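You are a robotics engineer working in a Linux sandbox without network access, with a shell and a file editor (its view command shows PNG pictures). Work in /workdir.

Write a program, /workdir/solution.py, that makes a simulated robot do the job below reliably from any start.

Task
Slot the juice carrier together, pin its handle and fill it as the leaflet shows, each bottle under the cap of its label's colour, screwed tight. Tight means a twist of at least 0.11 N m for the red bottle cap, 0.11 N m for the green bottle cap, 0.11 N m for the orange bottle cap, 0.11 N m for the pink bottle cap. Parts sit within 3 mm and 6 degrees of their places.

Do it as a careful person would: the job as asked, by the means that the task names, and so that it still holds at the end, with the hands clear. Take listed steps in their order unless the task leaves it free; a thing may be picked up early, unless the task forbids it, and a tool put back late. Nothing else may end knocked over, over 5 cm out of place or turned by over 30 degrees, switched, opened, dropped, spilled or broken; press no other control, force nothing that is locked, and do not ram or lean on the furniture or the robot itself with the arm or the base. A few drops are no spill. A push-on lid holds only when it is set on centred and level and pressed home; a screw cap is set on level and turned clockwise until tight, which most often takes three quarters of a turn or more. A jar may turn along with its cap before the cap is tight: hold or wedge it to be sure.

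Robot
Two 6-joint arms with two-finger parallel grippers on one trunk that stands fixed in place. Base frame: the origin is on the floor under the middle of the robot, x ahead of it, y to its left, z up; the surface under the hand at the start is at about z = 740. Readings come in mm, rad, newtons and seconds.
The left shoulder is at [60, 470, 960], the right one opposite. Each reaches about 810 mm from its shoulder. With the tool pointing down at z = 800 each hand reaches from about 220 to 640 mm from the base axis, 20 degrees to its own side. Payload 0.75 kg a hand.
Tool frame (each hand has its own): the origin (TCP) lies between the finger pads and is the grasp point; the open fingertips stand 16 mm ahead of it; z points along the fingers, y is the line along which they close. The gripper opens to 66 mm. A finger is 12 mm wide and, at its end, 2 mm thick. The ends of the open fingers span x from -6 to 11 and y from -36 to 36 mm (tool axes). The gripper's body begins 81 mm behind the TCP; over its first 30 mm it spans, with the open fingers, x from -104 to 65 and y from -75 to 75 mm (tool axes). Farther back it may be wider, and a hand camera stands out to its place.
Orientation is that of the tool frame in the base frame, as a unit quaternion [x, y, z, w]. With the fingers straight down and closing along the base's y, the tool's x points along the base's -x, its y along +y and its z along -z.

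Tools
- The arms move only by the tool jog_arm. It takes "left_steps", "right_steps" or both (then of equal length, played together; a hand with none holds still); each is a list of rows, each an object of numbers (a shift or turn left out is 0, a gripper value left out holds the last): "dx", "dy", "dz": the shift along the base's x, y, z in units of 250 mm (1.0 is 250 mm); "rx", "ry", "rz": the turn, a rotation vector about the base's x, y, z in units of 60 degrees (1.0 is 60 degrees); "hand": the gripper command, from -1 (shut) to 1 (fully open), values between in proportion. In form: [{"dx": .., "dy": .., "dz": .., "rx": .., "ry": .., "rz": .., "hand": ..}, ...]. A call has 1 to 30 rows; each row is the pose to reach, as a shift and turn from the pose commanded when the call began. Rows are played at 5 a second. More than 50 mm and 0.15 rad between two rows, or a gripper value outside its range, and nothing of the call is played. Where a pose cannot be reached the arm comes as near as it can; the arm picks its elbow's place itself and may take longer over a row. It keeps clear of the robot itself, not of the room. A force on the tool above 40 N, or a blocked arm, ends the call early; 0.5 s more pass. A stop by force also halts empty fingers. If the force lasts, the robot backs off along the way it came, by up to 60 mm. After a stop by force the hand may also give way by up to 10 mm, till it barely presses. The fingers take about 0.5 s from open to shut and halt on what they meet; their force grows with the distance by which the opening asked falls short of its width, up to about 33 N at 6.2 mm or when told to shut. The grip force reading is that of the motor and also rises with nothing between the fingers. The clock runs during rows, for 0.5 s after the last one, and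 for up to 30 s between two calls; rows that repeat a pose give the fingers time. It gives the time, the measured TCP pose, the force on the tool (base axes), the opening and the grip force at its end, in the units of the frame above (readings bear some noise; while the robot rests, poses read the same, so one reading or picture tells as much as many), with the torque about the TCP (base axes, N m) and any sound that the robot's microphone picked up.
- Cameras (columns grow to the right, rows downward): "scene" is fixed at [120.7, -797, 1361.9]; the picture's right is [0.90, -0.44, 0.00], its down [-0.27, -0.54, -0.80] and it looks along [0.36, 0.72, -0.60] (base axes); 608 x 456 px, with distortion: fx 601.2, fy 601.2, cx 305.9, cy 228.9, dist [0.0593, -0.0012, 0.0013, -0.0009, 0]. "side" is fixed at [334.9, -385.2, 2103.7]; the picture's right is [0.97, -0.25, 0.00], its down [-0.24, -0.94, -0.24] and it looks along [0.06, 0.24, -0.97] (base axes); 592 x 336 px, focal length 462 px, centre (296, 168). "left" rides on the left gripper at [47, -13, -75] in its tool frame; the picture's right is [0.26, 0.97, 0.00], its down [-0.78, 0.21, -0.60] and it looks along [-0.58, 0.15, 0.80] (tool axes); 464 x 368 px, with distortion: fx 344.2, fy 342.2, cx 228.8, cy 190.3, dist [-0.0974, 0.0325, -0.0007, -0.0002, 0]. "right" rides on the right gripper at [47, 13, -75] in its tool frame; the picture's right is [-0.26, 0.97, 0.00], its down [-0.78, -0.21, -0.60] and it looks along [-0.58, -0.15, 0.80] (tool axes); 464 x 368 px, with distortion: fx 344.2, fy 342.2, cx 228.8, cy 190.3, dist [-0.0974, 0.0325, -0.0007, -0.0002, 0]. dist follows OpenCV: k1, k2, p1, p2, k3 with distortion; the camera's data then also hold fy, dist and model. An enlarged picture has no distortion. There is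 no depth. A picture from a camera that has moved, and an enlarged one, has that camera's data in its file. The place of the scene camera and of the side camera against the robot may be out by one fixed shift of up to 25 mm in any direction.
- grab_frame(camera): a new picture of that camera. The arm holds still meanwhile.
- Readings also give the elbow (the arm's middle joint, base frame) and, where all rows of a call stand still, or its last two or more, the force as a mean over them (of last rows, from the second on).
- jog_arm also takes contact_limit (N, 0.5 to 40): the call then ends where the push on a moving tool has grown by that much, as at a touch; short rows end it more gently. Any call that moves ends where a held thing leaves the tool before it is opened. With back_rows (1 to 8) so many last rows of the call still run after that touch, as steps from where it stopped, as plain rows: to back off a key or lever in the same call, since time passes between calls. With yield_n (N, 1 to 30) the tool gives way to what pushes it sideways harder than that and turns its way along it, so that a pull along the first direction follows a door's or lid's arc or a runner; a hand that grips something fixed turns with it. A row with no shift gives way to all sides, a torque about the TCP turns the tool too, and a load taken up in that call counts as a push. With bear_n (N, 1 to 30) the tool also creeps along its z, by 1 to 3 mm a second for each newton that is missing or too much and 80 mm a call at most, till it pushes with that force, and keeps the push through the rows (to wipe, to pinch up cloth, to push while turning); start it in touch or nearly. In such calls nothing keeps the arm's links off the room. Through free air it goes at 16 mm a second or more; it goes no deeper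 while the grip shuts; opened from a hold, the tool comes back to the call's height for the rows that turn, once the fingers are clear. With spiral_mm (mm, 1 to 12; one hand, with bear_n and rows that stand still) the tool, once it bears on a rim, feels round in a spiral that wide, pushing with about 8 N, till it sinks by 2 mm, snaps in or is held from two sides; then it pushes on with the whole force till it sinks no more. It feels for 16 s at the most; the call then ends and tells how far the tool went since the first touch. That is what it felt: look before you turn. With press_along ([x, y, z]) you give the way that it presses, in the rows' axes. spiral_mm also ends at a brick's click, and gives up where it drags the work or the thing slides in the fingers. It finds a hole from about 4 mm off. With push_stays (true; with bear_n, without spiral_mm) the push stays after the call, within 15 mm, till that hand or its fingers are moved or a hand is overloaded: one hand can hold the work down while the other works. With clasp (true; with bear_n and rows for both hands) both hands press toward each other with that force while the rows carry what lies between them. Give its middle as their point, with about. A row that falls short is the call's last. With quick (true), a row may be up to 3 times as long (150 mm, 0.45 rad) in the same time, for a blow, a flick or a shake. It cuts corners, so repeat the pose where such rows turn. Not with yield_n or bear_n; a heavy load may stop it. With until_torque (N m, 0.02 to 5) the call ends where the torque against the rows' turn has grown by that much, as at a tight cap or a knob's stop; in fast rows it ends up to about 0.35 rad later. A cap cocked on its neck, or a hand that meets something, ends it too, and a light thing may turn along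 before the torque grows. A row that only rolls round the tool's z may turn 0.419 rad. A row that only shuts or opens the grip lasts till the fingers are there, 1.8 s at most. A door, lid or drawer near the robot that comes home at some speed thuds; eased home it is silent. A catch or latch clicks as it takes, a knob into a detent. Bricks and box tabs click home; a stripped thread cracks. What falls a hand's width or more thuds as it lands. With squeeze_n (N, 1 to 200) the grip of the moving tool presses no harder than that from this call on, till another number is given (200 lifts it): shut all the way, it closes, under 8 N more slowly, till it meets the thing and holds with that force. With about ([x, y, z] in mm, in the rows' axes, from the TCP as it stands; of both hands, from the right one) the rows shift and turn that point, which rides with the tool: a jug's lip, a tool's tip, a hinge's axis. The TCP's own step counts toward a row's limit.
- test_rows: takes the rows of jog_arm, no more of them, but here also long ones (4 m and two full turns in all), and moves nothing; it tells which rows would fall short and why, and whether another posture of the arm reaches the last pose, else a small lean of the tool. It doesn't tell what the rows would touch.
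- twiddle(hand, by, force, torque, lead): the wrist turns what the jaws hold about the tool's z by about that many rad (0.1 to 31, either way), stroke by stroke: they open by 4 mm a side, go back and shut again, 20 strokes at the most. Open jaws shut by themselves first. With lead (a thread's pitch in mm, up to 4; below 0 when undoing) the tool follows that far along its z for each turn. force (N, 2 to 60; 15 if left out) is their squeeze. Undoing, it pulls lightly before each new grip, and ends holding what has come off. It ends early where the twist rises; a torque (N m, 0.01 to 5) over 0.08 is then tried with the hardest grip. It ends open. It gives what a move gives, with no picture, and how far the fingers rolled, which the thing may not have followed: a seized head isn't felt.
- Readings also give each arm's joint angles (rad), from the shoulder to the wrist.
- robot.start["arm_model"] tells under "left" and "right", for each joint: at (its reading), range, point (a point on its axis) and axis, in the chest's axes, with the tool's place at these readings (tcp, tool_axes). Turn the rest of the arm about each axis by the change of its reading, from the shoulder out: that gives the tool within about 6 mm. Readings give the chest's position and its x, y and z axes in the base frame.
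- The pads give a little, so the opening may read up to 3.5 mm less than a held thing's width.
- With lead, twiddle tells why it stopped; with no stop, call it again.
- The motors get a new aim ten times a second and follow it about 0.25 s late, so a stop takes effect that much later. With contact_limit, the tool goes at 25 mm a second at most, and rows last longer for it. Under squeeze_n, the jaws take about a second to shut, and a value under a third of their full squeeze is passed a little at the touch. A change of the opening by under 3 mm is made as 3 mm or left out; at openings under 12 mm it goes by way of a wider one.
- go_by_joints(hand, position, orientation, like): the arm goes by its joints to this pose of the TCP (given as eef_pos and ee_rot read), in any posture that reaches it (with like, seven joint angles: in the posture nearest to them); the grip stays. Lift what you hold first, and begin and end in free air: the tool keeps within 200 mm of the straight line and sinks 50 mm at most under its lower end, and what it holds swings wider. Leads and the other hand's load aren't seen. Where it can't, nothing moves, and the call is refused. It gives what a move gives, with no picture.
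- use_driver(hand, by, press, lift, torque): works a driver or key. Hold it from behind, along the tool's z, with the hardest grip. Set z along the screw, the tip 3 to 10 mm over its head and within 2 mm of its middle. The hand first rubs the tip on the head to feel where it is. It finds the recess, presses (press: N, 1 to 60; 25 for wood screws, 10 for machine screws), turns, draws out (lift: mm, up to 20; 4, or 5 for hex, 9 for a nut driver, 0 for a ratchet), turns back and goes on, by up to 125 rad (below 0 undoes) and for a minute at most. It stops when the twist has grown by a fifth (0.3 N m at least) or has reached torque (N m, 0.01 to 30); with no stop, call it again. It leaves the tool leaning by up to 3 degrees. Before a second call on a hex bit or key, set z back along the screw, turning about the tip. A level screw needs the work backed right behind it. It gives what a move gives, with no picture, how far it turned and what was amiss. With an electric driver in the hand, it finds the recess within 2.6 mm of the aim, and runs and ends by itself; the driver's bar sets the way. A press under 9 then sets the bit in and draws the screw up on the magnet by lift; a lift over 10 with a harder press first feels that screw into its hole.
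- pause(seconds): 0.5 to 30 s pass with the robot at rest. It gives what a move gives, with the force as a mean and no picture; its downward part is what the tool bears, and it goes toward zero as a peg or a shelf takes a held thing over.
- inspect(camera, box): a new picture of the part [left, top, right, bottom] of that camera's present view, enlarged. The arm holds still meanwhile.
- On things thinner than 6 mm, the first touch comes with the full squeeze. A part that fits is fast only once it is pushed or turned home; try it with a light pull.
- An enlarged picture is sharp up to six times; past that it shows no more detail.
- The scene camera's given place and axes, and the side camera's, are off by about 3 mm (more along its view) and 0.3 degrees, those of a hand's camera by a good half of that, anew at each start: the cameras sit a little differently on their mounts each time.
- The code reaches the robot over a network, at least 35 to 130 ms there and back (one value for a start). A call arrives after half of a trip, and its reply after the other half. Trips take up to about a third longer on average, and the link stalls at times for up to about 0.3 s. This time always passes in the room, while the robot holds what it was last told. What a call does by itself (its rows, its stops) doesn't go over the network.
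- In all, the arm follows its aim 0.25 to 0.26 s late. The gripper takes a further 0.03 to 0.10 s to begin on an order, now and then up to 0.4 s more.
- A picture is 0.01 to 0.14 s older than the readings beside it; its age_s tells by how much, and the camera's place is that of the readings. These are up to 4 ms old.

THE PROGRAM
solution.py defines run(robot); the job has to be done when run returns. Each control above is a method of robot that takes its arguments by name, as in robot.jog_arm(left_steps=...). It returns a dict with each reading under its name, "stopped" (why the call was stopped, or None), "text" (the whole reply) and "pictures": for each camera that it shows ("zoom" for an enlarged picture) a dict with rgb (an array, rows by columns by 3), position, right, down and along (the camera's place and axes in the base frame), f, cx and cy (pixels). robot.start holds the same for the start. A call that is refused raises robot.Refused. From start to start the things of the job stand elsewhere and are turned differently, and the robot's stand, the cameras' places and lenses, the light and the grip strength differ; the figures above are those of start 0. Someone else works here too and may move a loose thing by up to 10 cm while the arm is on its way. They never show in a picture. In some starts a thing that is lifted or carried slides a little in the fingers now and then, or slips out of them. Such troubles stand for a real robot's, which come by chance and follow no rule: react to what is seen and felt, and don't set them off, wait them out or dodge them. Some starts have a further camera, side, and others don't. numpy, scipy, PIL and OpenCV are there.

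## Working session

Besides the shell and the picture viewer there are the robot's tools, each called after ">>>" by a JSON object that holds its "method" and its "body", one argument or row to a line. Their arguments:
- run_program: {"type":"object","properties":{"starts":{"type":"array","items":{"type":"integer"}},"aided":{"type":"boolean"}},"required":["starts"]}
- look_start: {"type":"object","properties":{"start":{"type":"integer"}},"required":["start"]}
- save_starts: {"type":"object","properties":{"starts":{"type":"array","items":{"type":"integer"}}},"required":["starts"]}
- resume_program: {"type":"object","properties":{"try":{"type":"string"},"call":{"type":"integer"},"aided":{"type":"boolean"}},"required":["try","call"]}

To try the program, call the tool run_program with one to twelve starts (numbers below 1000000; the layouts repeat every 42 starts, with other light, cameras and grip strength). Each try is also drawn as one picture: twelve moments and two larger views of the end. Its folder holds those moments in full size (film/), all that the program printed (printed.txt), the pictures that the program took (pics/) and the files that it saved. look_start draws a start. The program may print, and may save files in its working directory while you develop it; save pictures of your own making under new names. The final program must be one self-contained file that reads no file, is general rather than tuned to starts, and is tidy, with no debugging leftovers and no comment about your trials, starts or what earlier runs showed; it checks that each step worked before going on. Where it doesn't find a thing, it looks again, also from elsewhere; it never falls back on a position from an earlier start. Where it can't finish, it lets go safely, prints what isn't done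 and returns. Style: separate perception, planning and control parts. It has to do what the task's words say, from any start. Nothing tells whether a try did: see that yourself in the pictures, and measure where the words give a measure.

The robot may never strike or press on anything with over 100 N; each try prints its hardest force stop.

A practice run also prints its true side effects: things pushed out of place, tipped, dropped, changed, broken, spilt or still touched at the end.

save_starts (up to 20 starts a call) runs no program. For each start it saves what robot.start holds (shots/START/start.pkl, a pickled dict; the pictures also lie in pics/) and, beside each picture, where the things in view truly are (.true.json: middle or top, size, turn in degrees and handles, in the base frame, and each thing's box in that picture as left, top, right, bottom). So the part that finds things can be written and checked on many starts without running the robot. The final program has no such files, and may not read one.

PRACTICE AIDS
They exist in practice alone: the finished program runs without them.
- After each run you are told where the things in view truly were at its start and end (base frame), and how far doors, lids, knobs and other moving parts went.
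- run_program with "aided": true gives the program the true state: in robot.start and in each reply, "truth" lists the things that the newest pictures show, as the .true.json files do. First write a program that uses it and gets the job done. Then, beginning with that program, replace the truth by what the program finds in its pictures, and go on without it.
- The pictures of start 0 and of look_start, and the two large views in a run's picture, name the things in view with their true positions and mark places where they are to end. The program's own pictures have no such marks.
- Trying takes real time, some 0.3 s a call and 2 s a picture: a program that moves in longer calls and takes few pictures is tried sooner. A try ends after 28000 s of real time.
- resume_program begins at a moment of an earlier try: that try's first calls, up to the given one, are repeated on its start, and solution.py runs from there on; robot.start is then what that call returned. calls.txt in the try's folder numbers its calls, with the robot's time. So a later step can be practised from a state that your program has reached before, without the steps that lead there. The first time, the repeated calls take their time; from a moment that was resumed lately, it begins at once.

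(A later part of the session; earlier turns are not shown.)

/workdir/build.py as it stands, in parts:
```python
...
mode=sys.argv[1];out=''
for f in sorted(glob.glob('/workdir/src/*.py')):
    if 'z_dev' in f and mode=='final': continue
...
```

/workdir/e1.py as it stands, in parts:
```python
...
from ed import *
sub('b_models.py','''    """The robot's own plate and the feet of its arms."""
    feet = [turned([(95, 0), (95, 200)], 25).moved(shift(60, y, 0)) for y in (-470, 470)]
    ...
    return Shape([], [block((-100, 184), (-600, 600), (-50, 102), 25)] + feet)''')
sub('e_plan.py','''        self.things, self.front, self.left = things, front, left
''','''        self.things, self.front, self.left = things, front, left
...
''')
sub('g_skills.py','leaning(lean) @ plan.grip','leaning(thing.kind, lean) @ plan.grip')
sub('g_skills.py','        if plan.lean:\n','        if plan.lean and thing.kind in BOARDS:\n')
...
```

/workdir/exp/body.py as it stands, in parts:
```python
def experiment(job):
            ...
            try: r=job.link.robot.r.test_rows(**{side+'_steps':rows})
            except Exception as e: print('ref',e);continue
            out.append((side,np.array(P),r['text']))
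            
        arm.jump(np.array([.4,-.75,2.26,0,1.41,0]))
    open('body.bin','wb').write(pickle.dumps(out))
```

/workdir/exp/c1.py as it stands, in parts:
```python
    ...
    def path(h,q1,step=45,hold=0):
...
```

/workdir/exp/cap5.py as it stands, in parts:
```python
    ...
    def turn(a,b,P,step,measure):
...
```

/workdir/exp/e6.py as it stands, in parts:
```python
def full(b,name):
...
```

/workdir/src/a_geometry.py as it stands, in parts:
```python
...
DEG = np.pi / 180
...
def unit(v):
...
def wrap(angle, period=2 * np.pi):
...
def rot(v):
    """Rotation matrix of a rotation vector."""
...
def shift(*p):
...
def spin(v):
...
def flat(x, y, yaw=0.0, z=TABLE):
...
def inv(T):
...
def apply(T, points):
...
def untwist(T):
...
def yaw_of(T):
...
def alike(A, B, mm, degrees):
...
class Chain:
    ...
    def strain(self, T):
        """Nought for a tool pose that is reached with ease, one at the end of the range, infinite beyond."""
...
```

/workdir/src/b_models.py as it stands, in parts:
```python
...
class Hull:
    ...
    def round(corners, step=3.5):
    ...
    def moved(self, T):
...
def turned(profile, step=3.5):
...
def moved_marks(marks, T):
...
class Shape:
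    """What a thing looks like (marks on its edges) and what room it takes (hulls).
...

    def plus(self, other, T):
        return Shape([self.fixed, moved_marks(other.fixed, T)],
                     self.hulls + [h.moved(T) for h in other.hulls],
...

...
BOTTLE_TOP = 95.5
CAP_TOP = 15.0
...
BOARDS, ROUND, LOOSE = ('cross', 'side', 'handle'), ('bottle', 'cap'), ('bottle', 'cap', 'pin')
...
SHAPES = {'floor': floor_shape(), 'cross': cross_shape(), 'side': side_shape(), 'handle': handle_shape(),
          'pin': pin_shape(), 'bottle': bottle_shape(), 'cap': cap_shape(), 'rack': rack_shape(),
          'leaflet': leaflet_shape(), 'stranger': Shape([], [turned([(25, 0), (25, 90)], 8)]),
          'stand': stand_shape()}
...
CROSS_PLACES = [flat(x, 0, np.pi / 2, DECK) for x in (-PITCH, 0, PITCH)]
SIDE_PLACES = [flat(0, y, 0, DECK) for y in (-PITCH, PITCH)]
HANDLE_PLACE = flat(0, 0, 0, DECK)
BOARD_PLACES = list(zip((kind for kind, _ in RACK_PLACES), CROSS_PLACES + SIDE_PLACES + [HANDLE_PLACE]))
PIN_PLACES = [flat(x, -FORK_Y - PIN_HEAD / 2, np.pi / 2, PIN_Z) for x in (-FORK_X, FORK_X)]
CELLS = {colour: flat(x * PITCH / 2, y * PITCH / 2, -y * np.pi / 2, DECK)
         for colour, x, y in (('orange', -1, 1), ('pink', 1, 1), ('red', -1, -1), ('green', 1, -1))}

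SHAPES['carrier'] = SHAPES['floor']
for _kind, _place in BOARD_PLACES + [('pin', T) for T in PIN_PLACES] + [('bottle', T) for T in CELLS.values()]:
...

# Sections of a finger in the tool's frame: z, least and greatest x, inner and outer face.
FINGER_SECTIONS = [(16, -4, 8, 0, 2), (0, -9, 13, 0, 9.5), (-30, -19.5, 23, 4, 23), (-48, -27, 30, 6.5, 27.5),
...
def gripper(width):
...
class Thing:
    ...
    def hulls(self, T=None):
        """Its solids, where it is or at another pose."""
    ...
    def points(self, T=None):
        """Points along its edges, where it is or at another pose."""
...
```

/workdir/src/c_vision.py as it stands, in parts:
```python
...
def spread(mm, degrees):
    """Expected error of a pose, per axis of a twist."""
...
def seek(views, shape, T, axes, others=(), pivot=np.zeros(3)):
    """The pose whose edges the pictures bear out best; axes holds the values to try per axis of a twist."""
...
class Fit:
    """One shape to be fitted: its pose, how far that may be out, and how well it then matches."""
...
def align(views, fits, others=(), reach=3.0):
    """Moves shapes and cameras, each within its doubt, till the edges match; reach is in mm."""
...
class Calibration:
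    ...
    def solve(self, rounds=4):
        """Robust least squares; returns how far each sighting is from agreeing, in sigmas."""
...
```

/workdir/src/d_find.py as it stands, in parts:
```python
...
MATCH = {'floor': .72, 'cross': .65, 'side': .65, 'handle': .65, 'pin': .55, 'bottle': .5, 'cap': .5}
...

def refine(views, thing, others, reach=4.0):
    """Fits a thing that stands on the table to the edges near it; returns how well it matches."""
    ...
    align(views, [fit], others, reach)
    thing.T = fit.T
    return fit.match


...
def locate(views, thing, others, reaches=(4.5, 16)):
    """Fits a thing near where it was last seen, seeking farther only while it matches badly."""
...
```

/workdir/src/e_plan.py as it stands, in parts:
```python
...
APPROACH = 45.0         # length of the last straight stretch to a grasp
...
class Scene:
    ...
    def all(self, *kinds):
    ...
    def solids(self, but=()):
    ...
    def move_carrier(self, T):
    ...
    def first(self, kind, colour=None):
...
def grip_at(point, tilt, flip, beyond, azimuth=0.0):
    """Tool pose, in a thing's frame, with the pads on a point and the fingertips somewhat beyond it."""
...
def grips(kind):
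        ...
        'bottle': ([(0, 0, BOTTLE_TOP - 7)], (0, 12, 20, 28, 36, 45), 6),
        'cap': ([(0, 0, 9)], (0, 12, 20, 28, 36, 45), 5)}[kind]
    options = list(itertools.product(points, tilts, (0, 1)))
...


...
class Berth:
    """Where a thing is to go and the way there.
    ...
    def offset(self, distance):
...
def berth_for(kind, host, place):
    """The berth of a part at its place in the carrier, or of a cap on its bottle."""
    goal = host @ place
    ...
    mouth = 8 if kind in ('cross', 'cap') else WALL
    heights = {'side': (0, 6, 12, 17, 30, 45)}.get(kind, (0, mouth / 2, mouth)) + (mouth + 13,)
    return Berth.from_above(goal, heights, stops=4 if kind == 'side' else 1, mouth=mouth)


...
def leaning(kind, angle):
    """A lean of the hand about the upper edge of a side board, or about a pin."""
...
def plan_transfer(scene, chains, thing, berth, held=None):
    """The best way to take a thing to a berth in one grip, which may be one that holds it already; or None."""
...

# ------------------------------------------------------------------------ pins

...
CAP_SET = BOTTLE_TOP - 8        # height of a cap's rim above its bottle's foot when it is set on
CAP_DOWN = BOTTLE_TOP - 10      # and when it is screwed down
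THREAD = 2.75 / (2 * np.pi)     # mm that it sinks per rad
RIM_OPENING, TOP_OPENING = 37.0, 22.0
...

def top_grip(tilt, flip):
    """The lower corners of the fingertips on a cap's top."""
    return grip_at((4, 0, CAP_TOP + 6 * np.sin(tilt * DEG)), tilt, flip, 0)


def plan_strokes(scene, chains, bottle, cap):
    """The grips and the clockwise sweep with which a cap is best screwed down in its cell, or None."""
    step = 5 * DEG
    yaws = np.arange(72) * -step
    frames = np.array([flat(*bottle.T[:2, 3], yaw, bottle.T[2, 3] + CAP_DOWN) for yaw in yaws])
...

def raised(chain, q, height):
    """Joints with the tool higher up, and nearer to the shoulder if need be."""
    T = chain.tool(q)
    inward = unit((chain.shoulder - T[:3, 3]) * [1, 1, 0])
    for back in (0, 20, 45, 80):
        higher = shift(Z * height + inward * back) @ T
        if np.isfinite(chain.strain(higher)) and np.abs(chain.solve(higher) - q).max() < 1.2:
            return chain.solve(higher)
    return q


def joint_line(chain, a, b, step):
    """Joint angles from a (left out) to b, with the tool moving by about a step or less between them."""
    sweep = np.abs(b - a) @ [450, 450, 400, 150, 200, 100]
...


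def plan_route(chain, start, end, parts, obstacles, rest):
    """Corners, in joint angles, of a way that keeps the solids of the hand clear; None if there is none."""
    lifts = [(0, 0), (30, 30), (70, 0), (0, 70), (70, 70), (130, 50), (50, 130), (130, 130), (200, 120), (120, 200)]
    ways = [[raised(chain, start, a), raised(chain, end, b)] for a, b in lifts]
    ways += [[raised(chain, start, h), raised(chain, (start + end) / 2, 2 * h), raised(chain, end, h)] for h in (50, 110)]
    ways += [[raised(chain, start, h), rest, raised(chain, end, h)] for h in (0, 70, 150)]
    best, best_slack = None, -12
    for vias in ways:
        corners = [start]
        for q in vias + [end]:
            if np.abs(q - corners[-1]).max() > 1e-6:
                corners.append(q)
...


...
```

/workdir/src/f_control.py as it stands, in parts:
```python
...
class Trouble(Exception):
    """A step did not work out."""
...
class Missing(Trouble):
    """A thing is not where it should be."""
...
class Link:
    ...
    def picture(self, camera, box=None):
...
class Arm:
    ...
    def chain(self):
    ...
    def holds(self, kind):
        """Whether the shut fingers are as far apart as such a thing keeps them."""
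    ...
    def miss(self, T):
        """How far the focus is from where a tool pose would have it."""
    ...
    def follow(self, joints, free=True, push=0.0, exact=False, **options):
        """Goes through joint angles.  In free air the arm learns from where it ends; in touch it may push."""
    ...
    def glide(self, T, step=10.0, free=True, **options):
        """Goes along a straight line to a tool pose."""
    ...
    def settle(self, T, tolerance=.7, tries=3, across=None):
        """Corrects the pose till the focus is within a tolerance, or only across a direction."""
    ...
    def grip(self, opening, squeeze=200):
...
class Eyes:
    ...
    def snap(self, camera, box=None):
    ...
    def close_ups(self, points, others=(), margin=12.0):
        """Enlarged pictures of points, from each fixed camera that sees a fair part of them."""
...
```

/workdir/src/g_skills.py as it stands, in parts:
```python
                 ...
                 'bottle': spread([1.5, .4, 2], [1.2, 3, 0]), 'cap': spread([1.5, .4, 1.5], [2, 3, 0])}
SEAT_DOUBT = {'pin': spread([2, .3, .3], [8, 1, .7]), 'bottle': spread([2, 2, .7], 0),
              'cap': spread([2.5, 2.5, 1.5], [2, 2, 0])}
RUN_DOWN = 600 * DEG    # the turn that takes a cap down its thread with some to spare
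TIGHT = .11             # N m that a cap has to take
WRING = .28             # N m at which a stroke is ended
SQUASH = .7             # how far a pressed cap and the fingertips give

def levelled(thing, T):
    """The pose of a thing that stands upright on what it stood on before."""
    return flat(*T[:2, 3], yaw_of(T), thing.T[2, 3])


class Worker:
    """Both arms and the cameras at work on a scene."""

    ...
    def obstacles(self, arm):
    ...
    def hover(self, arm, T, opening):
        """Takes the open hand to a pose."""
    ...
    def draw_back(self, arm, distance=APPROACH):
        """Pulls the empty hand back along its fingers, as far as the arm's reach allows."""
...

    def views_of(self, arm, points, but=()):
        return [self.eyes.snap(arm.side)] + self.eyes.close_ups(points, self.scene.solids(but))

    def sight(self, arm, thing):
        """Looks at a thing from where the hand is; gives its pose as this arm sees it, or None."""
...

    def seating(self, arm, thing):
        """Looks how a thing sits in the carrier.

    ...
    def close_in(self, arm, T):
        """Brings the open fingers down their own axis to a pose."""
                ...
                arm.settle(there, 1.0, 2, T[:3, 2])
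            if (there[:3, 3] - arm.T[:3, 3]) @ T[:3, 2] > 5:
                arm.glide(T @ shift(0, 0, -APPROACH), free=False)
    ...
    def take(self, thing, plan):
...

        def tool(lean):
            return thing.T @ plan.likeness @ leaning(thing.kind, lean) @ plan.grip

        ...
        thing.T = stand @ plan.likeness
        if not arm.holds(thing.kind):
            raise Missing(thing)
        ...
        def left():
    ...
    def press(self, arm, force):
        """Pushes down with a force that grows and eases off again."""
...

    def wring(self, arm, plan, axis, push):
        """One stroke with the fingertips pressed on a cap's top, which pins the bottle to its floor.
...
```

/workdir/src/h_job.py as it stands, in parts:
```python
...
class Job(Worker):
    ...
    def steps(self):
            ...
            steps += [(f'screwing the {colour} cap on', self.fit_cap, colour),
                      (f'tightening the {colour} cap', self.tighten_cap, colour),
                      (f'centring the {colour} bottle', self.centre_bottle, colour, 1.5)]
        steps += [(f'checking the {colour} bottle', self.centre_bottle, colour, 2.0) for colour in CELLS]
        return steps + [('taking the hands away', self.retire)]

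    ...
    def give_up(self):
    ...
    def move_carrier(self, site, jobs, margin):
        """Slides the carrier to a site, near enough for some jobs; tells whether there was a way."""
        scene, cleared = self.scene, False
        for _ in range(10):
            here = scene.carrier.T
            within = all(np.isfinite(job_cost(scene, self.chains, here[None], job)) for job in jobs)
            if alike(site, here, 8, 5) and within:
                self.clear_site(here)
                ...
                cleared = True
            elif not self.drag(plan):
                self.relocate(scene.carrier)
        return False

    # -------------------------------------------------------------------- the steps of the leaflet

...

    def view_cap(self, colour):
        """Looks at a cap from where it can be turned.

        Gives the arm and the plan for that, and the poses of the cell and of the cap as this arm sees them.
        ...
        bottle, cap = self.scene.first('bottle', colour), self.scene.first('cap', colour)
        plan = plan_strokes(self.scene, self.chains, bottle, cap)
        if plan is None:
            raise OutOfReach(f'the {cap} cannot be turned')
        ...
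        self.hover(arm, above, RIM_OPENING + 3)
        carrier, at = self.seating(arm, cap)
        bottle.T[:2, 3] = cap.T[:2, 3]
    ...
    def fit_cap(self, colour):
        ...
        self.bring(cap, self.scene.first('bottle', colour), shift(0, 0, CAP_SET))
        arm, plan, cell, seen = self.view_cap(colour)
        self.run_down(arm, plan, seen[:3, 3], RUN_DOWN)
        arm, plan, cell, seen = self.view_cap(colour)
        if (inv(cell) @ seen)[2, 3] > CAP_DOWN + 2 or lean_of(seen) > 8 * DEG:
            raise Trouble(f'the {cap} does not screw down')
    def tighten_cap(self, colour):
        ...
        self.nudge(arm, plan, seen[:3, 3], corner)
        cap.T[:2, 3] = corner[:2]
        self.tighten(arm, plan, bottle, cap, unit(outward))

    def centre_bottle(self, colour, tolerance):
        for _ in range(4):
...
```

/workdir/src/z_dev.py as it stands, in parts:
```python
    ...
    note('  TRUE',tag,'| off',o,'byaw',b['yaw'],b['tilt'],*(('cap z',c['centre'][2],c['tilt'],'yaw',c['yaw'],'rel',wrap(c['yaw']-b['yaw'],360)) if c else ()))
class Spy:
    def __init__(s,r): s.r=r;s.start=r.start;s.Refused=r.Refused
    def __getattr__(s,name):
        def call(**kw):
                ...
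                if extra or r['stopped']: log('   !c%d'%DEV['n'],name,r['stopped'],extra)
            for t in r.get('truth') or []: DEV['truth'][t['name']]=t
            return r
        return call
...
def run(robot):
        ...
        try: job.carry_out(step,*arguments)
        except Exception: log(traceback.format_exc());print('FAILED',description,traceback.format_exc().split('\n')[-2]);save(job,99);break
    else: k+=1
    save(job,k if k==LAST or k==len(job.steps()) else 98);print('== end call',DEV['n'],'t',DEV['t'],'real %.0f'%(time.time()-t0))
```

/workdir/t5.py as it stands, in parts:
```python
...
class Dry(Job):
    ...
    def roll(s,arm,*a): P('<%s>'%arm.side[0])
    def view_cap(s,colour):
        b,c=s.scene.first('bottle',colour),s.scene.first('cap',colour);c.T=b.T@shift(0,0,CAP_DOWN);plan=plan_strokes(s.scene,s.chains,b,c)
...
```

```bash
cd /workdir && cp -r src old/src_ctx9 && python - <<'E'
import sys;sys.path[:0]=['/workdir'];from ed import *
# ---- models
sub('b_models.py','''    def plus(self, other, T):
        return Shape([self.fixed, moved_marks(other.fixed, T)],''','''    def plus(self, other, T, weight=1.0):
        return Shape([self.fixed, moved_marks(other.fixed, T) * np.r_[np.ones(12), weight]],''')
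cut('b_models.py',"SHAPES['carrier'] = SHAPES['floor']","# Sections of a finger",'''# The finished carrier, empty and full.  Its boards have some play, so they tell little of where its floor is.
SHAPES['empty'] = SHAPES['floor']
for _kind, _place in BOARD_PLACES + [('pin', T) for T in PIN_PLACES]:
    SHAPES['empty'] = SHAPES['empty'].plus(SHAPES[_kind], _place, .04)
SHAPES['carrier'] = SHAPES['empty']
for _place in CELLS.values():
    SHAPES['carrier'] = SHAPES['carrier'].plus(SHAPES['bottle'], _place)

''')
# ---- find
sub('d_find.py','''def refine(views, thing, others, reach=4.0):''','''def levelled(thing, T):
    """The pose of a thing that stands upright on what it stood on before."""
    return flat(*T[:2, 3], yaw_of(T), thing.T[2, 3])


def refine(views, thing, others, reach=4.0):''')
sub('d_find.py',"    thing.T = fit.T\n    return fit.match","    thing.T = levelled(thing, fit.T)\n    return fit.match")
cut('g_skills.py','def levelled(thing, T):','class Worker','')
# ---- plan
sub('e_plan.py',"'cap': ([(0, 0, 9)],","'cap': ([(0, 0, 10)],")
sub('e_plan.py','''    heights = {'side': (0, 6, 12, 17, 30, 45)}.get(kind, (0, mouth / 2, mouth)) + (mouth + 13,)
    return''','''    if kind in ROUND:
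        stations = [(height, shift(0, 0, height)) for height in (0, mouth / 2, mouth, mouth + 8)]
        return Berth(goal, stations + [(mouth + 20, shift(-12, 0, mouth + 20))], mouth=mouth)
    heights = {'side': (0, 6, 12, 17, 30, 45)}.get(kind, (0, mouth / 2, mouth)) + (mouth + 13,)
    return''')
sub('e_plan.py','''    """The berth of a part at its place in the carrier, or of a cap on its bottle."""''','''    """The berth of a part at its place in the carrier, or of a cap on its bottle; these keep off the handle."""''')
sub('e_plan.py',"CAP_DOWN = BOTTLE_TOP - 10      # and","CAP_DOWN = BOTTLE_TOP - 10.5    # and")
cut('e_plan.py','def raised(chain, q, height):','def joint_line','''def raised(chain, q, height):
    """Joints along a straight way of the tool upward, and towards the shoulder if need be."""
    T = chain.tool(q)
    inward = unit((chain.shoulder - T[:3, 3]) * [1, 1, 0])
    shares = np.linspace(0, 1, height // 36 + 2)
    for back in (0, 20, 45, 80):
        tools = np.array([shift(share * (Z * height + inward * back)) @ T for share in shares])
        if np.isfinite(chain.strain(tools[-1])) and np.abs(chain.solve(tools) - q).max() < 1.2:
            return list(chain.solve(tools))
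    return [q]


''')
cut('e_plan.py','    ways = [[raised(chain, start, a)','    best, best_slack = None','''    ways = [(a, [], b) for a, b in lifts]
    ways += [(h, raised(chain, (start + end) / 2, 2 * h)[-1:], h) for h in (50, 110)]
    ways += [(h, [rest], h) for h in (0, 70, 150)]
''')
sub('e_plan.py','''    for vias in ways:
        corners = [start]
        for q in vias + [end]:
''','''    for up, vias, down in ways:
        corners = [start]
        for q in raised(chain, start, up) + vias + raised(chain, end, down)[::-1]:
''')
sub('e_plan.py','''def top_grip(tilt, flip):
    """The lower corners of the fingertips on a cap's top."""
    return grip_at((4, 0, CAP_TOP + 6 * np.sin(tilt * DEG)), tilt, flip, 0)
''','''def top_grip(tilt, flip):
    """The lower corners of the fingertips on a cap's top."""
    return grip_at((4, 0, CAP_TOP + 6 * np.sin(tilt * DEG)), tilt, flip, 0)


def rocked(grip, angle):
    """A grip on a cap's top with its left fingertip raised and its right one lowered."""
    return shift(0, 0, CAP_TOP) @ spin(X * angle) @ shift(0, 0, -CAP_TOP) @ grip
''')
# ---- skills
cut('g_skills.py','    def seating(self, arm, thing):','    # ---------------------------------------------------------------','''    def seating(self, arm, thing, upright=False):
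        """Looks how a thing sits in the carrier, or only where it stands if it is known to be upright.

        Gives the carrier's pose as this arm sees it, and the thing's pose against the carrier.
        """
        carrier = self.scene.carrier
        views = self.views_of(arm, thing.points(), [thing], 60 if upright else 12)
        others = self.scene.solids([thing, carrier])
        base = locate(views, carrier, others + thing.hulls())
        if base.match < MATCH['floor'] - .05:
            dump(self, f'no carrier {thing}', views, [base], [carrier.T])  #dbg
            raise Missing(carrier)
        axes, doubt = SEATS['upright' if upright else 'board' if thing.kind in BOARDS else thing.kind]
        if upright:
            base = Fit(SHAPES['empty'], flat(*base.T[:2, 3], yaw_of(base.T), base.T[2, 3]), FLOOR_DOUBT)
        T = seek(views, thing.shape, base.T @ inv(carrier.T) @ thing.T, axes,
                 others + [h.moved(base.T) for h in carrier.shape.hulls])
        fit = Fit(thing.shape, T, doubt)
        align(views, [fit, base], others, 2.5)
        dump(self, f'seat {thing}', views, [fit, base], [thing.T, carrier.T])  #dbg
        self.scene.move_carrier(levelled(carrier, base.T))
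        if fit.match < MATCH[thing.kind] - .1:
            raise Missing(thing)
        T = carrier.T @ inv(base.T) @ fit.T
        thing.T = levelled(thing, T) if upright else T
        return base.T, inv(base.T) @ fit.T

''')
cut('g_skills.py',"SEAT_DOUBT = ","RUN_DOWN =",'''FLOOR_DOUBT = spread([3, 3, 1.2], [.2, .2, 2])
# How things may sit in the carrier: the twists to try, and the doubt that is then left.
SEATS = {'board': ([0, 0, steps(14, 2) + 8, 0, steps(.09, .03), 0], spread(2, 2)),
         'pin': ([steps(12, 1.5), 0, 0, steps(.3, .1), 0, 0], spread([2, .3, .3], [8, 1, .7])),
         'bottle': ([steps(4, 2), steps(4, 2), 0, 0, 0, 0], spread([2, 2, .7], 0)),
         'cap': ([steps(8, 2), steps(8, 2), steps(4, 2), 0, 0, 0], spread([2.5, 2.5, 1.5], [2, 2, 0])),
         'upright': ([steps(8, 2), steps(8, 2), 0, 0, 0, 0], spread([2.5, 2.5, .3], 0))}
''')
sub('g_skills.py','''    def views_of(self, arm, points, but=()):
        return [self.eyes.snap(arm.side)] + self.eyes.close_ups(points, self.scene.solids(but))''','''    def views_of(self, arm, points, but=(), margin=12):
        return [self.eyes.snap(arm.side)] + self.eyes.close_ups(points, self.scene.solids(but), margin)''')
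sub('g_skills.py',"            if (there[:3, 3] - arm.T[:3, 3]) @ T[:3, 2] > 5:","            if (there[:3, 3] - arm.T[:3, 3]) @ T[:3, 2] > (9 if back > 16 else 5):")
cut('g_skills.py',"        def tool(lean):\n","        if not arm.holds(thing.kind):",'''        def tool(T, lean):
            return T @ plan.likeness @ leaning(thing.kind, lean) @ plan.grip

        self.hover(arm, tool(thing.T, plan.lean) @ shift(0, 0, -APPROACH), plan.opening)
        seen = self.sight(arm, thing)
        if seen is None:
            return False
        thing.T = levelled(thing, seen)
        self.close_in(arm, tool(seen, plan.lean))
        if plan.lean and thing.kind in BOARDS:
            arm.glide(tool(seen, plan.lean / 4), 5, opening=10)
        arm.grip(0)
        note('width', arm.width)  #dbg
        off = untwist(plan.grip @ inv(arm.T) @ seen @ plan.likeness)
        thing.T = thing.T @ plan.likeness
''')
cut('g_skills.py',"    def wring(self, arm, plan, axis, push):",None,'''    def wring(self, arm, plan, grip, axis, push):
        """One stroke with the fingertips pressed on a cap's top, which pins the bottle to its floor.

        Gives the height of the cap, the twist (N m) that the wrist met, and how far the hand was drawn back.
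        """
        sweep = min(plan.sweep, 36 * DEG)
        start = plan.start - (plan.sweep - sweep) / 2

        def tool(yaw, up=0):
            return flat(*axis[:2], yaw, axis[2] + up) @ grip

        arm.glide(tool(start + 5 * DEG, 7), 12)
        arm.glide(tool(start, 4), 4)
        arm.settle(tool(start, 4), .8, 2, Z)
        idle = arm.twist
        arm.glide(tool(start), 2, free=False)
        if arm.follow([arm.target] * 7, False, np.outer([.2, .4, .6, .8, .9, 1, 1], push)):
            arm.glide(tool(start, 7), 3)
            return None
        height = axis[2] + arm.miss(tool(start))[2]
        stopped = self.swing(arm, axis, grip, start, start - sweep, 3 * DEG, free=False, push=push, exact=True,
                             until_torque=WRING)
        met = WRING if stopped and 'torque' in stopped else idle - arm.twist
        yaw = yaw_of(arm.T @ inv(grip))
        drawn = -arm.miss(tool(yaw)) @ rot(Z * yaw)[:, 0]
        note('   wring', height, idle, met, stopped and stopped[:50], 'drawn', drawn, arm.miss(tool(yaw)), np.array(self.link.readings[arm.side + '_ft_force']))  #dbg
        arm.glide(tool(yaw, 7), 2.5, free=False)
        return height, met, drawn

    def tighten(self, arm, plan, bottle, cap, towards):
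        """Wrings a cap till it sinks no more and resists.

        A hand that is drawn back or forth bears more on one fingertip, and is rocked so as to even that out.
        """
        arm.grip(TOP_OPENING)
        force, rock, level, heights, twists = 18.0, .8 * DEG, None, [], []
        for _ in range(14):
            seen = self.sight(arm, cap)
            if seen is None:
                raise Trouble(f'the {cap} is not to be seen on its bottle')
            cap.T[:2, 3] = bottle.T[:2, 3] = seen[:2, 3]
            level = level or seen[2, 3]
            result = self.wring(arm, plan, rocked(plan.top, rock), np.r_[seen[:2, 3], level], (.2 * towards - Z) * force)
            spy_cap(self, arm, f'top {force} {level:.1f} rock {rock / DEG:.1f}')  #dbg
            if result is None:
                force -= 2
                continue
            height, met, drawn = result
            heights.append(height)
            twists.append(met)
            level += np.clip(height + SQUASH - level, -1.5, 1.5)
            rock = np.clip(rock + np.clip(.2 * drawn, -1.2, 1.2) * DEG, -3 * DEG, 4 * DEG)
            steady = len(heights) > 3 and np.mean(heights[-4:-2]) - np.mean(heights[-2:]) < .3
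            if steady and np.sort(twists[-8:])[-2] > TIGHT + (.05 if len(twists) < 8 else 0):
                return self.draw_back(arm, 30)
        raise Trouble(f'the {cap} does not get tight')

    def drag(self, plan):
        """Slides the carrier over the table, with its weight eased; False if it is not where it should be."""
        arm, carrier = self.arms[plan.side], self.scene.carrier
        self.hover(arm, carrier.T @ plan.grip @ shift(0, 0, -APPROACH), plan.opening)
        seen = self.sight(arm, carrier)
        if seen is None:
            return False
        self.close_in(arm, seen @ plan.grip)
        arm.grip(0)
        note('width', arm.width)  #dbg
        hold = inv(levelled(carrier, seen)) @ arm.T

        def reached():
            return levelled(carrier, arm.T @ inv(hold))

        site = aim = plan.sites[-1]
        eased = shift(2 * Z)
        stopped = arm.follow(arm.chain.solve(eased @ np.concatenate([plan.sites, [site]]) @ hold), False)
        for _ in range(2):
            note('drag', stopped, untwist(inv(site @ hold) @ arm.T))  #dbg
            aim = aim @ inv(reached()) @ site
            if stopped or alike(reached(), site, 3, 2) or not alike(aim, site, 20, 10) \\
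                    or not np.isfinite(arm.chain.solve(eased @ aim @ hold)).all():
                break
            stopped = arm.glide(eased @ aim @ hold, 4, free=False)
        arm.glide(reached() @ hold, 3, free=False)
        if carrier.shape is not SHAPES['floor']:
            self.press(arm, 4)
        note('dragged', stopped, untwist(inv(site @ hold) @ arm.T))  #dbg
        self.scene.move_carrier(reached())
        arm.grip(plan.opening)
        self.draw_back(arm)
        seen = self.sight(arm, carrier)
        if seen is not None:
            self.scene.move_carrier(levelled(carrier, seen))
        return seen is not None
''')
# ---- job
sub('h_job.py','''                      (f'tightening the {colour} cap', self.tighten_cap, colour),
                      (f'centring the {colour} bottle', self.centre_bottle, colour, 1.5)]
        steps += [(f'checking the {colour} bottle', self.centre_bottle, colour, 2.0) for colour in CELLS]
''','''                      (f'tightening the {colour} cap', self.tighten_cap, colour)]
        steps += [(f'centring the {colour} bottle', self.centre_bottle, colour) for colour in CELLS]
''')
sub('h_job.py','''        scene, cleared = self.scene, False
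''','''        scene, cleared, near = self.scene, False, (8, 5)
''')
sub('h_job.py',"if alike(site, here, 8, 5) and within:","if alike(site, here, *near) and within:")
sub('h_job.py','''            elif not self.drag(plan):
                self.relocate(scene.carrier)
''','''            elif not self.drag(plan):
                self.relocate(scene.carrier)
            elif alike(site, plan.sites[-1], 2, 1):
                near = (20, 8)
''')
sub('h_job.py','''    def view_cap(self, colour):
        """Looks at a cap from where it can be turned.
''','''    def view_cap(self, colour, down=False):
        """Looks at a cap, which may be known to be screwed down, from where it can be turned.
''')
sub('h_job.py','''        plan = plan_strokes(self.scene, self.chains, bottle, cap)
''','''        if down:
            cap.T = bottle.T @ shift(0, 0, CAP_DOWN)
        plan = plan_strokes(self.scene, self.chains, bottle, cap)
''')
sub('h_job.py',"self.seating(arm, cap)","self.seating(arm, cap, down)")
sub('h_job.py',"> CAP_DOWN + 2 or","> CAP_DOWN + 2.3 or")
sub('h_job.py','''        arm, plan, cell, seen = self.view_cap(colour)
        outward =''','''        arm, plan, cell, seen = self.view_cap(colour, down=True)
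        outward =''')
sub('h_job.py','''        cap.T[:2, 3] = corner[:2]
''','''        cap.T[:2, 3] = bottle.T[:2, 3] = corner[:2]
''')
cut('h_job.py',"    def centre_bottle(self, colour, tolerance):",None,'''    def centre_bottle(self, colour):
        for tolerance in (1.2, 1.4, 1.7, 2.0, 2.0):
            arm, plan, cell, seen = self.view_cap(colour, down=True)
            if np.linalg.norm((seen - cell)[:2, 3]) < tolerance:
                return
            self.nudge(arm, plan, seen[:3, 3], cell[:3, 3])
            self.scene.first('bottle', colour).T[:2, 3] = cell[:2, 3]
        raise Trouble(f'the {colour} bottle does not stand in the middle of its cell')


def run(robot):
    job = Job(robot)
    steps, undone = job.steps(), []
    for k, (description, step, *arguments) in enumerate(steps):
        try:
            job.carry_out(step, *arguments)
        except Trouble as trouble:
            print(f'Gave up {description}: {trouble}.')
            job.give_up()
            if step not in (job.tighten_cap, job.centre_bottle):
                undone += [description for description, *_ in steps[k:]]
                break
            undone.append(description)
    print(f'Not done: {", ".join(undone)}.' if undone else 'The carrier is built, pinned, filled and capped.')
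''')
# ---- dev
sub('z_dev.py',"            for t in r.get('truth') or []: DEV['truth'][t['name']]=t","""            for t in r.get('truth') or []: DEV['truth'][t['name']]=t
            if r.get('truth'): DEV['last']=r['truth']""")
sub('z_dev.py',"class Spy:",'''def audit(job):
    if not DEV['truth']: return
    job.link.picture('side' if 'side' in job.eyes.wide else 'scene');L=DEV['last'];f=DEV['truth']['carrier floor']
    F=flat(*f['centre'][:2],f['yaw']*DEG)
    if job.scene and abs(yaw_of(inv(F)@job.scene.carrier.T))>2: F=F@spin(Z*np.pi)
    P={'cross board':[(T,21) for T in CROSS_PLACES],'side board':[(T,25) for T in SIDE_PLACES],'handle board':[(HANDLE_PLACE,69)],'locking pin':[(T@shift(13.5,0,0),0) for T in PIN_PLACES]}
    out=[]
    for t in L:
        ps=P.get(t['name']) or [(CELLS[c],47.75) for c in CELLS if FRUIT[c] in t['name']] or [(CELLS[c],CAP_DOWN+7.5) for c in CELLS if t['name']==c+' bottle cap']
        if not ps: continue
        o=min((apply(inv(F),t['centre'])-T[:3,3]-Z*z for T,z in ps),key=np.linalg.norm)
        if np.linalg.norm(o)<25: out.append('%s%s %s y%d t%s'%('!!'*(np.linalg.norm(o)>3),t['name'][:9],o,0 if 'bottle' in t['name'] else wrap(t['yaw']-f['yaw'],90),t['tilt']))
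    log('AUDIT',' | '.join(out))
class Spy:''')
sub('z_dev.py',"        except Exception: log(traceback.format_exc());print('FAILED',description,traceback.format_exc().split('\\n')[-2]);save(job,99);break\n    else: k+=1\n",
"""        except Exception as e:
            log(traceback.format_exc());print('FAILED',description,traceback.format_exc().split('\\n')[-2]);save(job,99)
            if not isinstance(e,Trouble) or step not in(job.tighten_cap,job.centre_bottle): break
        if k in(7,11,16,24,29): audit(job)
    else: k+=1
""")
E
python build.py dev && cat > t14.py <<'E'
import sys;sys.path[:0]=['/workdir/src']
from z_dev import *
job,k,n,_=restore(open('runs/029_start1/ck99.bin','rb').read())
arm=job.busy;sc=job.scene;thing=arm.held
berth=berth_for('bottle',sc.carrier.T,CELLS['green'])
plan=plan_transfer(sc,{arm.side:arm.chain},thing,berth,inv(arm.in_hand));print(plan and plan.cost)
T=plan.goal@berth.offset(berth.distances[-1])@plan.turn@inv(arm.in_hand)
q=arm.chain.solve(T)
parts=gripper(arm.width)+[h.moved(arm.in_hand) for h in thing.shape.hulls];obs=job.obstacles(arm)
c=plan_route(arm.chain,arm.q,q,parts,obs,arm.rest);print([arm.chain.tool(x)[:3,3].round() for x in c], arm.T[:3,3])
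E
python t14.py; sed -i 's/def view_cap(s,colour):/def view_cap(s,colour,down=False):/' t5.py; time python t5.py
```

```text
0.17366248876557644
[array([ 614., -131.,  890.]), array([ 614., -131.,  917.]), array([ 614., -131.,  945.]), array([ 614., -131.,  972.]), array([ 456., -109., 1110.]), array([ 346., -119., 1035.]), array([ 346., -119., 1008.]), array([ 346., -119.,  980.]), array([ 346., -119.,  953.]), array([ 346., -119.,  925.])] [ 613.7 -130.9  862.2]
0 [425 -112 -86] | =>[374 -100 -86]r0.5 l1.5 r2.2 r2.6 l2.5 l3.8 l1.2 | l1.4 <l> <r> | (red bottle r0.8) r2.6 <r> <r> | =>[390 -148 -131]r0.5 r0.9 r0.5 r0.5 r0.7 r1.6 r2.6w45 r1.4 r2.6w40 r1.9 r2.5w50 r1.5 r2.5w40 extra 3 45s
1 [560 22 174] | (pink bottle r1.5) (green cap r1.9) =>[406 28 174]l1.5 l1.1 l0.8 l0.6 l2.4 l3.4 l1.2 | =>[390 -20 -140]r1.4 l1.2 <l> <l> | !! OutOfReach('the place for the pin is out of reach') =>[438 -4 -155]r0.8 l2.0 <r> <l> | (orange bottle r2.0) (pink bottle r2.0) =>[406 -4 -170]r0.7 r1.1 r0.7 (red bottle r2.7) l0.6 (green bottle r3.2) l0.6 r2.2 r2.6w45 r1.9 r2.6w35 l3.1 l2.5w45 l2.6 l2.6w40 extra 10 53s
4 [536 85 -171] | =>[491 92 -171]l0.9 l1.2 l0.9 l0.6 l2.3 l3.4 l0.7 | (red bottle r1.7) =>[507 60 -155]l7.7 =>[507 60 -96]r2.4 l1.8 <l> <l> | (orange bottle r1.4) r3.4 <r> <r> | (green bottle l1.2) =>[379 44 173]r3.1 r0.7 r1.9 l1.0 l0.5 r2.0 r2.5w50 r1.7 r2.6w35 (red cap r2.1) l1.9 l2.4w45 (green cap r1.7) l1.9 l2.5w40 extra 9 45s
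8 [477 -44 -86] | =>[403 -36 168]r1.3 l2.3 l1.3 l0.8 l2.4 l3.9 l1.1 | =>[419 -84 -56]r1.4 r1.1 <l> <r> | r4.8 <r> <r> | =>[435 -180 -131]r0.9 r0.6 r0.5 r1.3 r0.6 (orange cap l2.3) r1.5 r2.7w35 r2.8 r2.6w40 r1.5 r2.5w45 l4.5 r2.4w40 extra 4 31s
11 [370 48 -91] | l0.7 l0.7 l0.8 l2.5 l3.3 l0.4 | (pin r3.3) l2.2 <l> <l> | (pin l7.8) r3.5 <r> <r> | (red bottle r1.9) =>[296 -84 -106]r1.2 r0.5 r0.5 r0.7 l1.2 r1.8 r2.6w35 r2.2 r2.5w40 r1.5 r2.4w45 r1.5 r2.5w40 extra 4 36s
14 [573 -92 -116] | (pink cap l1.9) (pin l2.3) =>[431 -4 -176]r1.4 l1.5 l1.0 l0.8 l2.4 l4.6 l1.8 | =>[447 -36 -86]r1.4 l1.4 <l> <l> | =>[447 -20 -161]r1.1 l1.3 <r> <l> | (pink bottle r1.4) (red cap r3.4) =>[447 -164 -146]r1.2 r0.6 r0.5 r1.1 r0.5 r2.0 r2.7w35 (pink cap l2.0) r1.5 r2.6w40 r2.3 r3.0w40 r1.4 r2.5w40 extra 9 36s
17 [490 -137 -92] | (orange bottle r1.5) =>[349 -132 -92]r0.9 l1.8 r2.3 r2.9 l2.6 l4.5 l2.3 | (orange bottle l0.8) r2.3 <l> <r> | =>[397 -148 -47]r0.5 (pin r4.3) r1.0 <r> <r> | =>[413 -196 27]r0.7 r1.4 r1.3 r0.5 r0.5 r1.6 r2.4w45 r1.4 r2.6w35 r2.1 r2.3w45 r1.4 r2.6w40 extra 6 31s
21 [391 -102 -93] | r1.6 r1.9 r1.9 l2.5 l4.5 l1.5 | =>[392 -132 -78]r0.4 r2.9 <l> <r> | (pin r2.7) (red bottle r1.5) r1.4 <r> <r> | =>[376 -116 -123]r0.5 r1.3 r0.8 r0.7 r0.6 r1.4 r2.7w35 r1.5 r2.5w40 r1.5 r2.4w45 r1.5 r2.6w35 extra 4 48s
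24 [415 -60 -162] | =>[436 -52 -72]r1.0 l1.5 r2.9 !! OutOfReach('the place for the cross is out of reach') =>[340 -68 92]r1.9 l0.8 l2.8 l3.8 l0.8 | r2.9 <r> <r> | l2.6 <l> <l> | =>[356 -100 62]r0.5 r0.5 r0.8 r0.6 r0.6 r1.6 r2.4w45 r1.4 r2.6w35 r2.3 r2.4w50 r1.7 r2.7w35 extra 3 46s
27 [430 80 -95] | l0.8 l0.8 l0.8 l2.3 l3.3 l0.5 | (pin l1.3) l1.4 <l> <l> | (pin r1.7) r1.3 <r> <r> | =>[343 108 -35]l0.9 (orange bottle r2.1) l0.7 l1.9 r0.9 r0.8 l1.6 l2.3w50 l2.7 l2.6w35 r1.8 l2.5w45 l1.9 l2.7w40 extra 4 35s
28 [433 53 9] | l0.9 l0.9 l0.9 l2.6 l3.3 l0.6 | r3.7 <l> <r> | (orange bottle r1.2) =>[390 -4 -50]l0.9 (pin l4.2) r2.1 <r> <r> | =>[374 28 -20]l0.7 (orange bottle r3.6) l0.5 (pink bottle r4.2) l0.6 r0.6 r0.7 (orange cap r2.9) l2.1 l2.4w45 l1.7 l2.6w35 r1.5 r2.5w50 r1.5 r2.6w40 extra 7 45s
31 [490 -96 -93] | (pin r1.8) =>[387 -100 -78]r0.8 l2.0 r2.7 r3.0 l2.5 l3.7 l1.2 | r2.0 <l> <r> | (red bottle r1.4) r3.3 <r> <r> | =>[403 -132 -138]r0.7 r0.6 r0.5 r0.6 r2.4 r1.6 r2.6w50 r1.7 r2.4w40 r2.4 r2.7w35 r1.4 r2.5w40 extra 4 30s
real	8m2.734s
user	8m25.353s
sys	0m3.090s
```

```bash
cd /workdir && python - <<'E'
import sys;sys.path[:0]=['/workdir'];from ed import *
sub('g_skills.py','''        if carrier.shape is not SHAPES['floor']:
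            self.press(arm, 4)
''','''        self.press(arm, 4)
''')
E
python build.py dev
```

```text
(no output)
```

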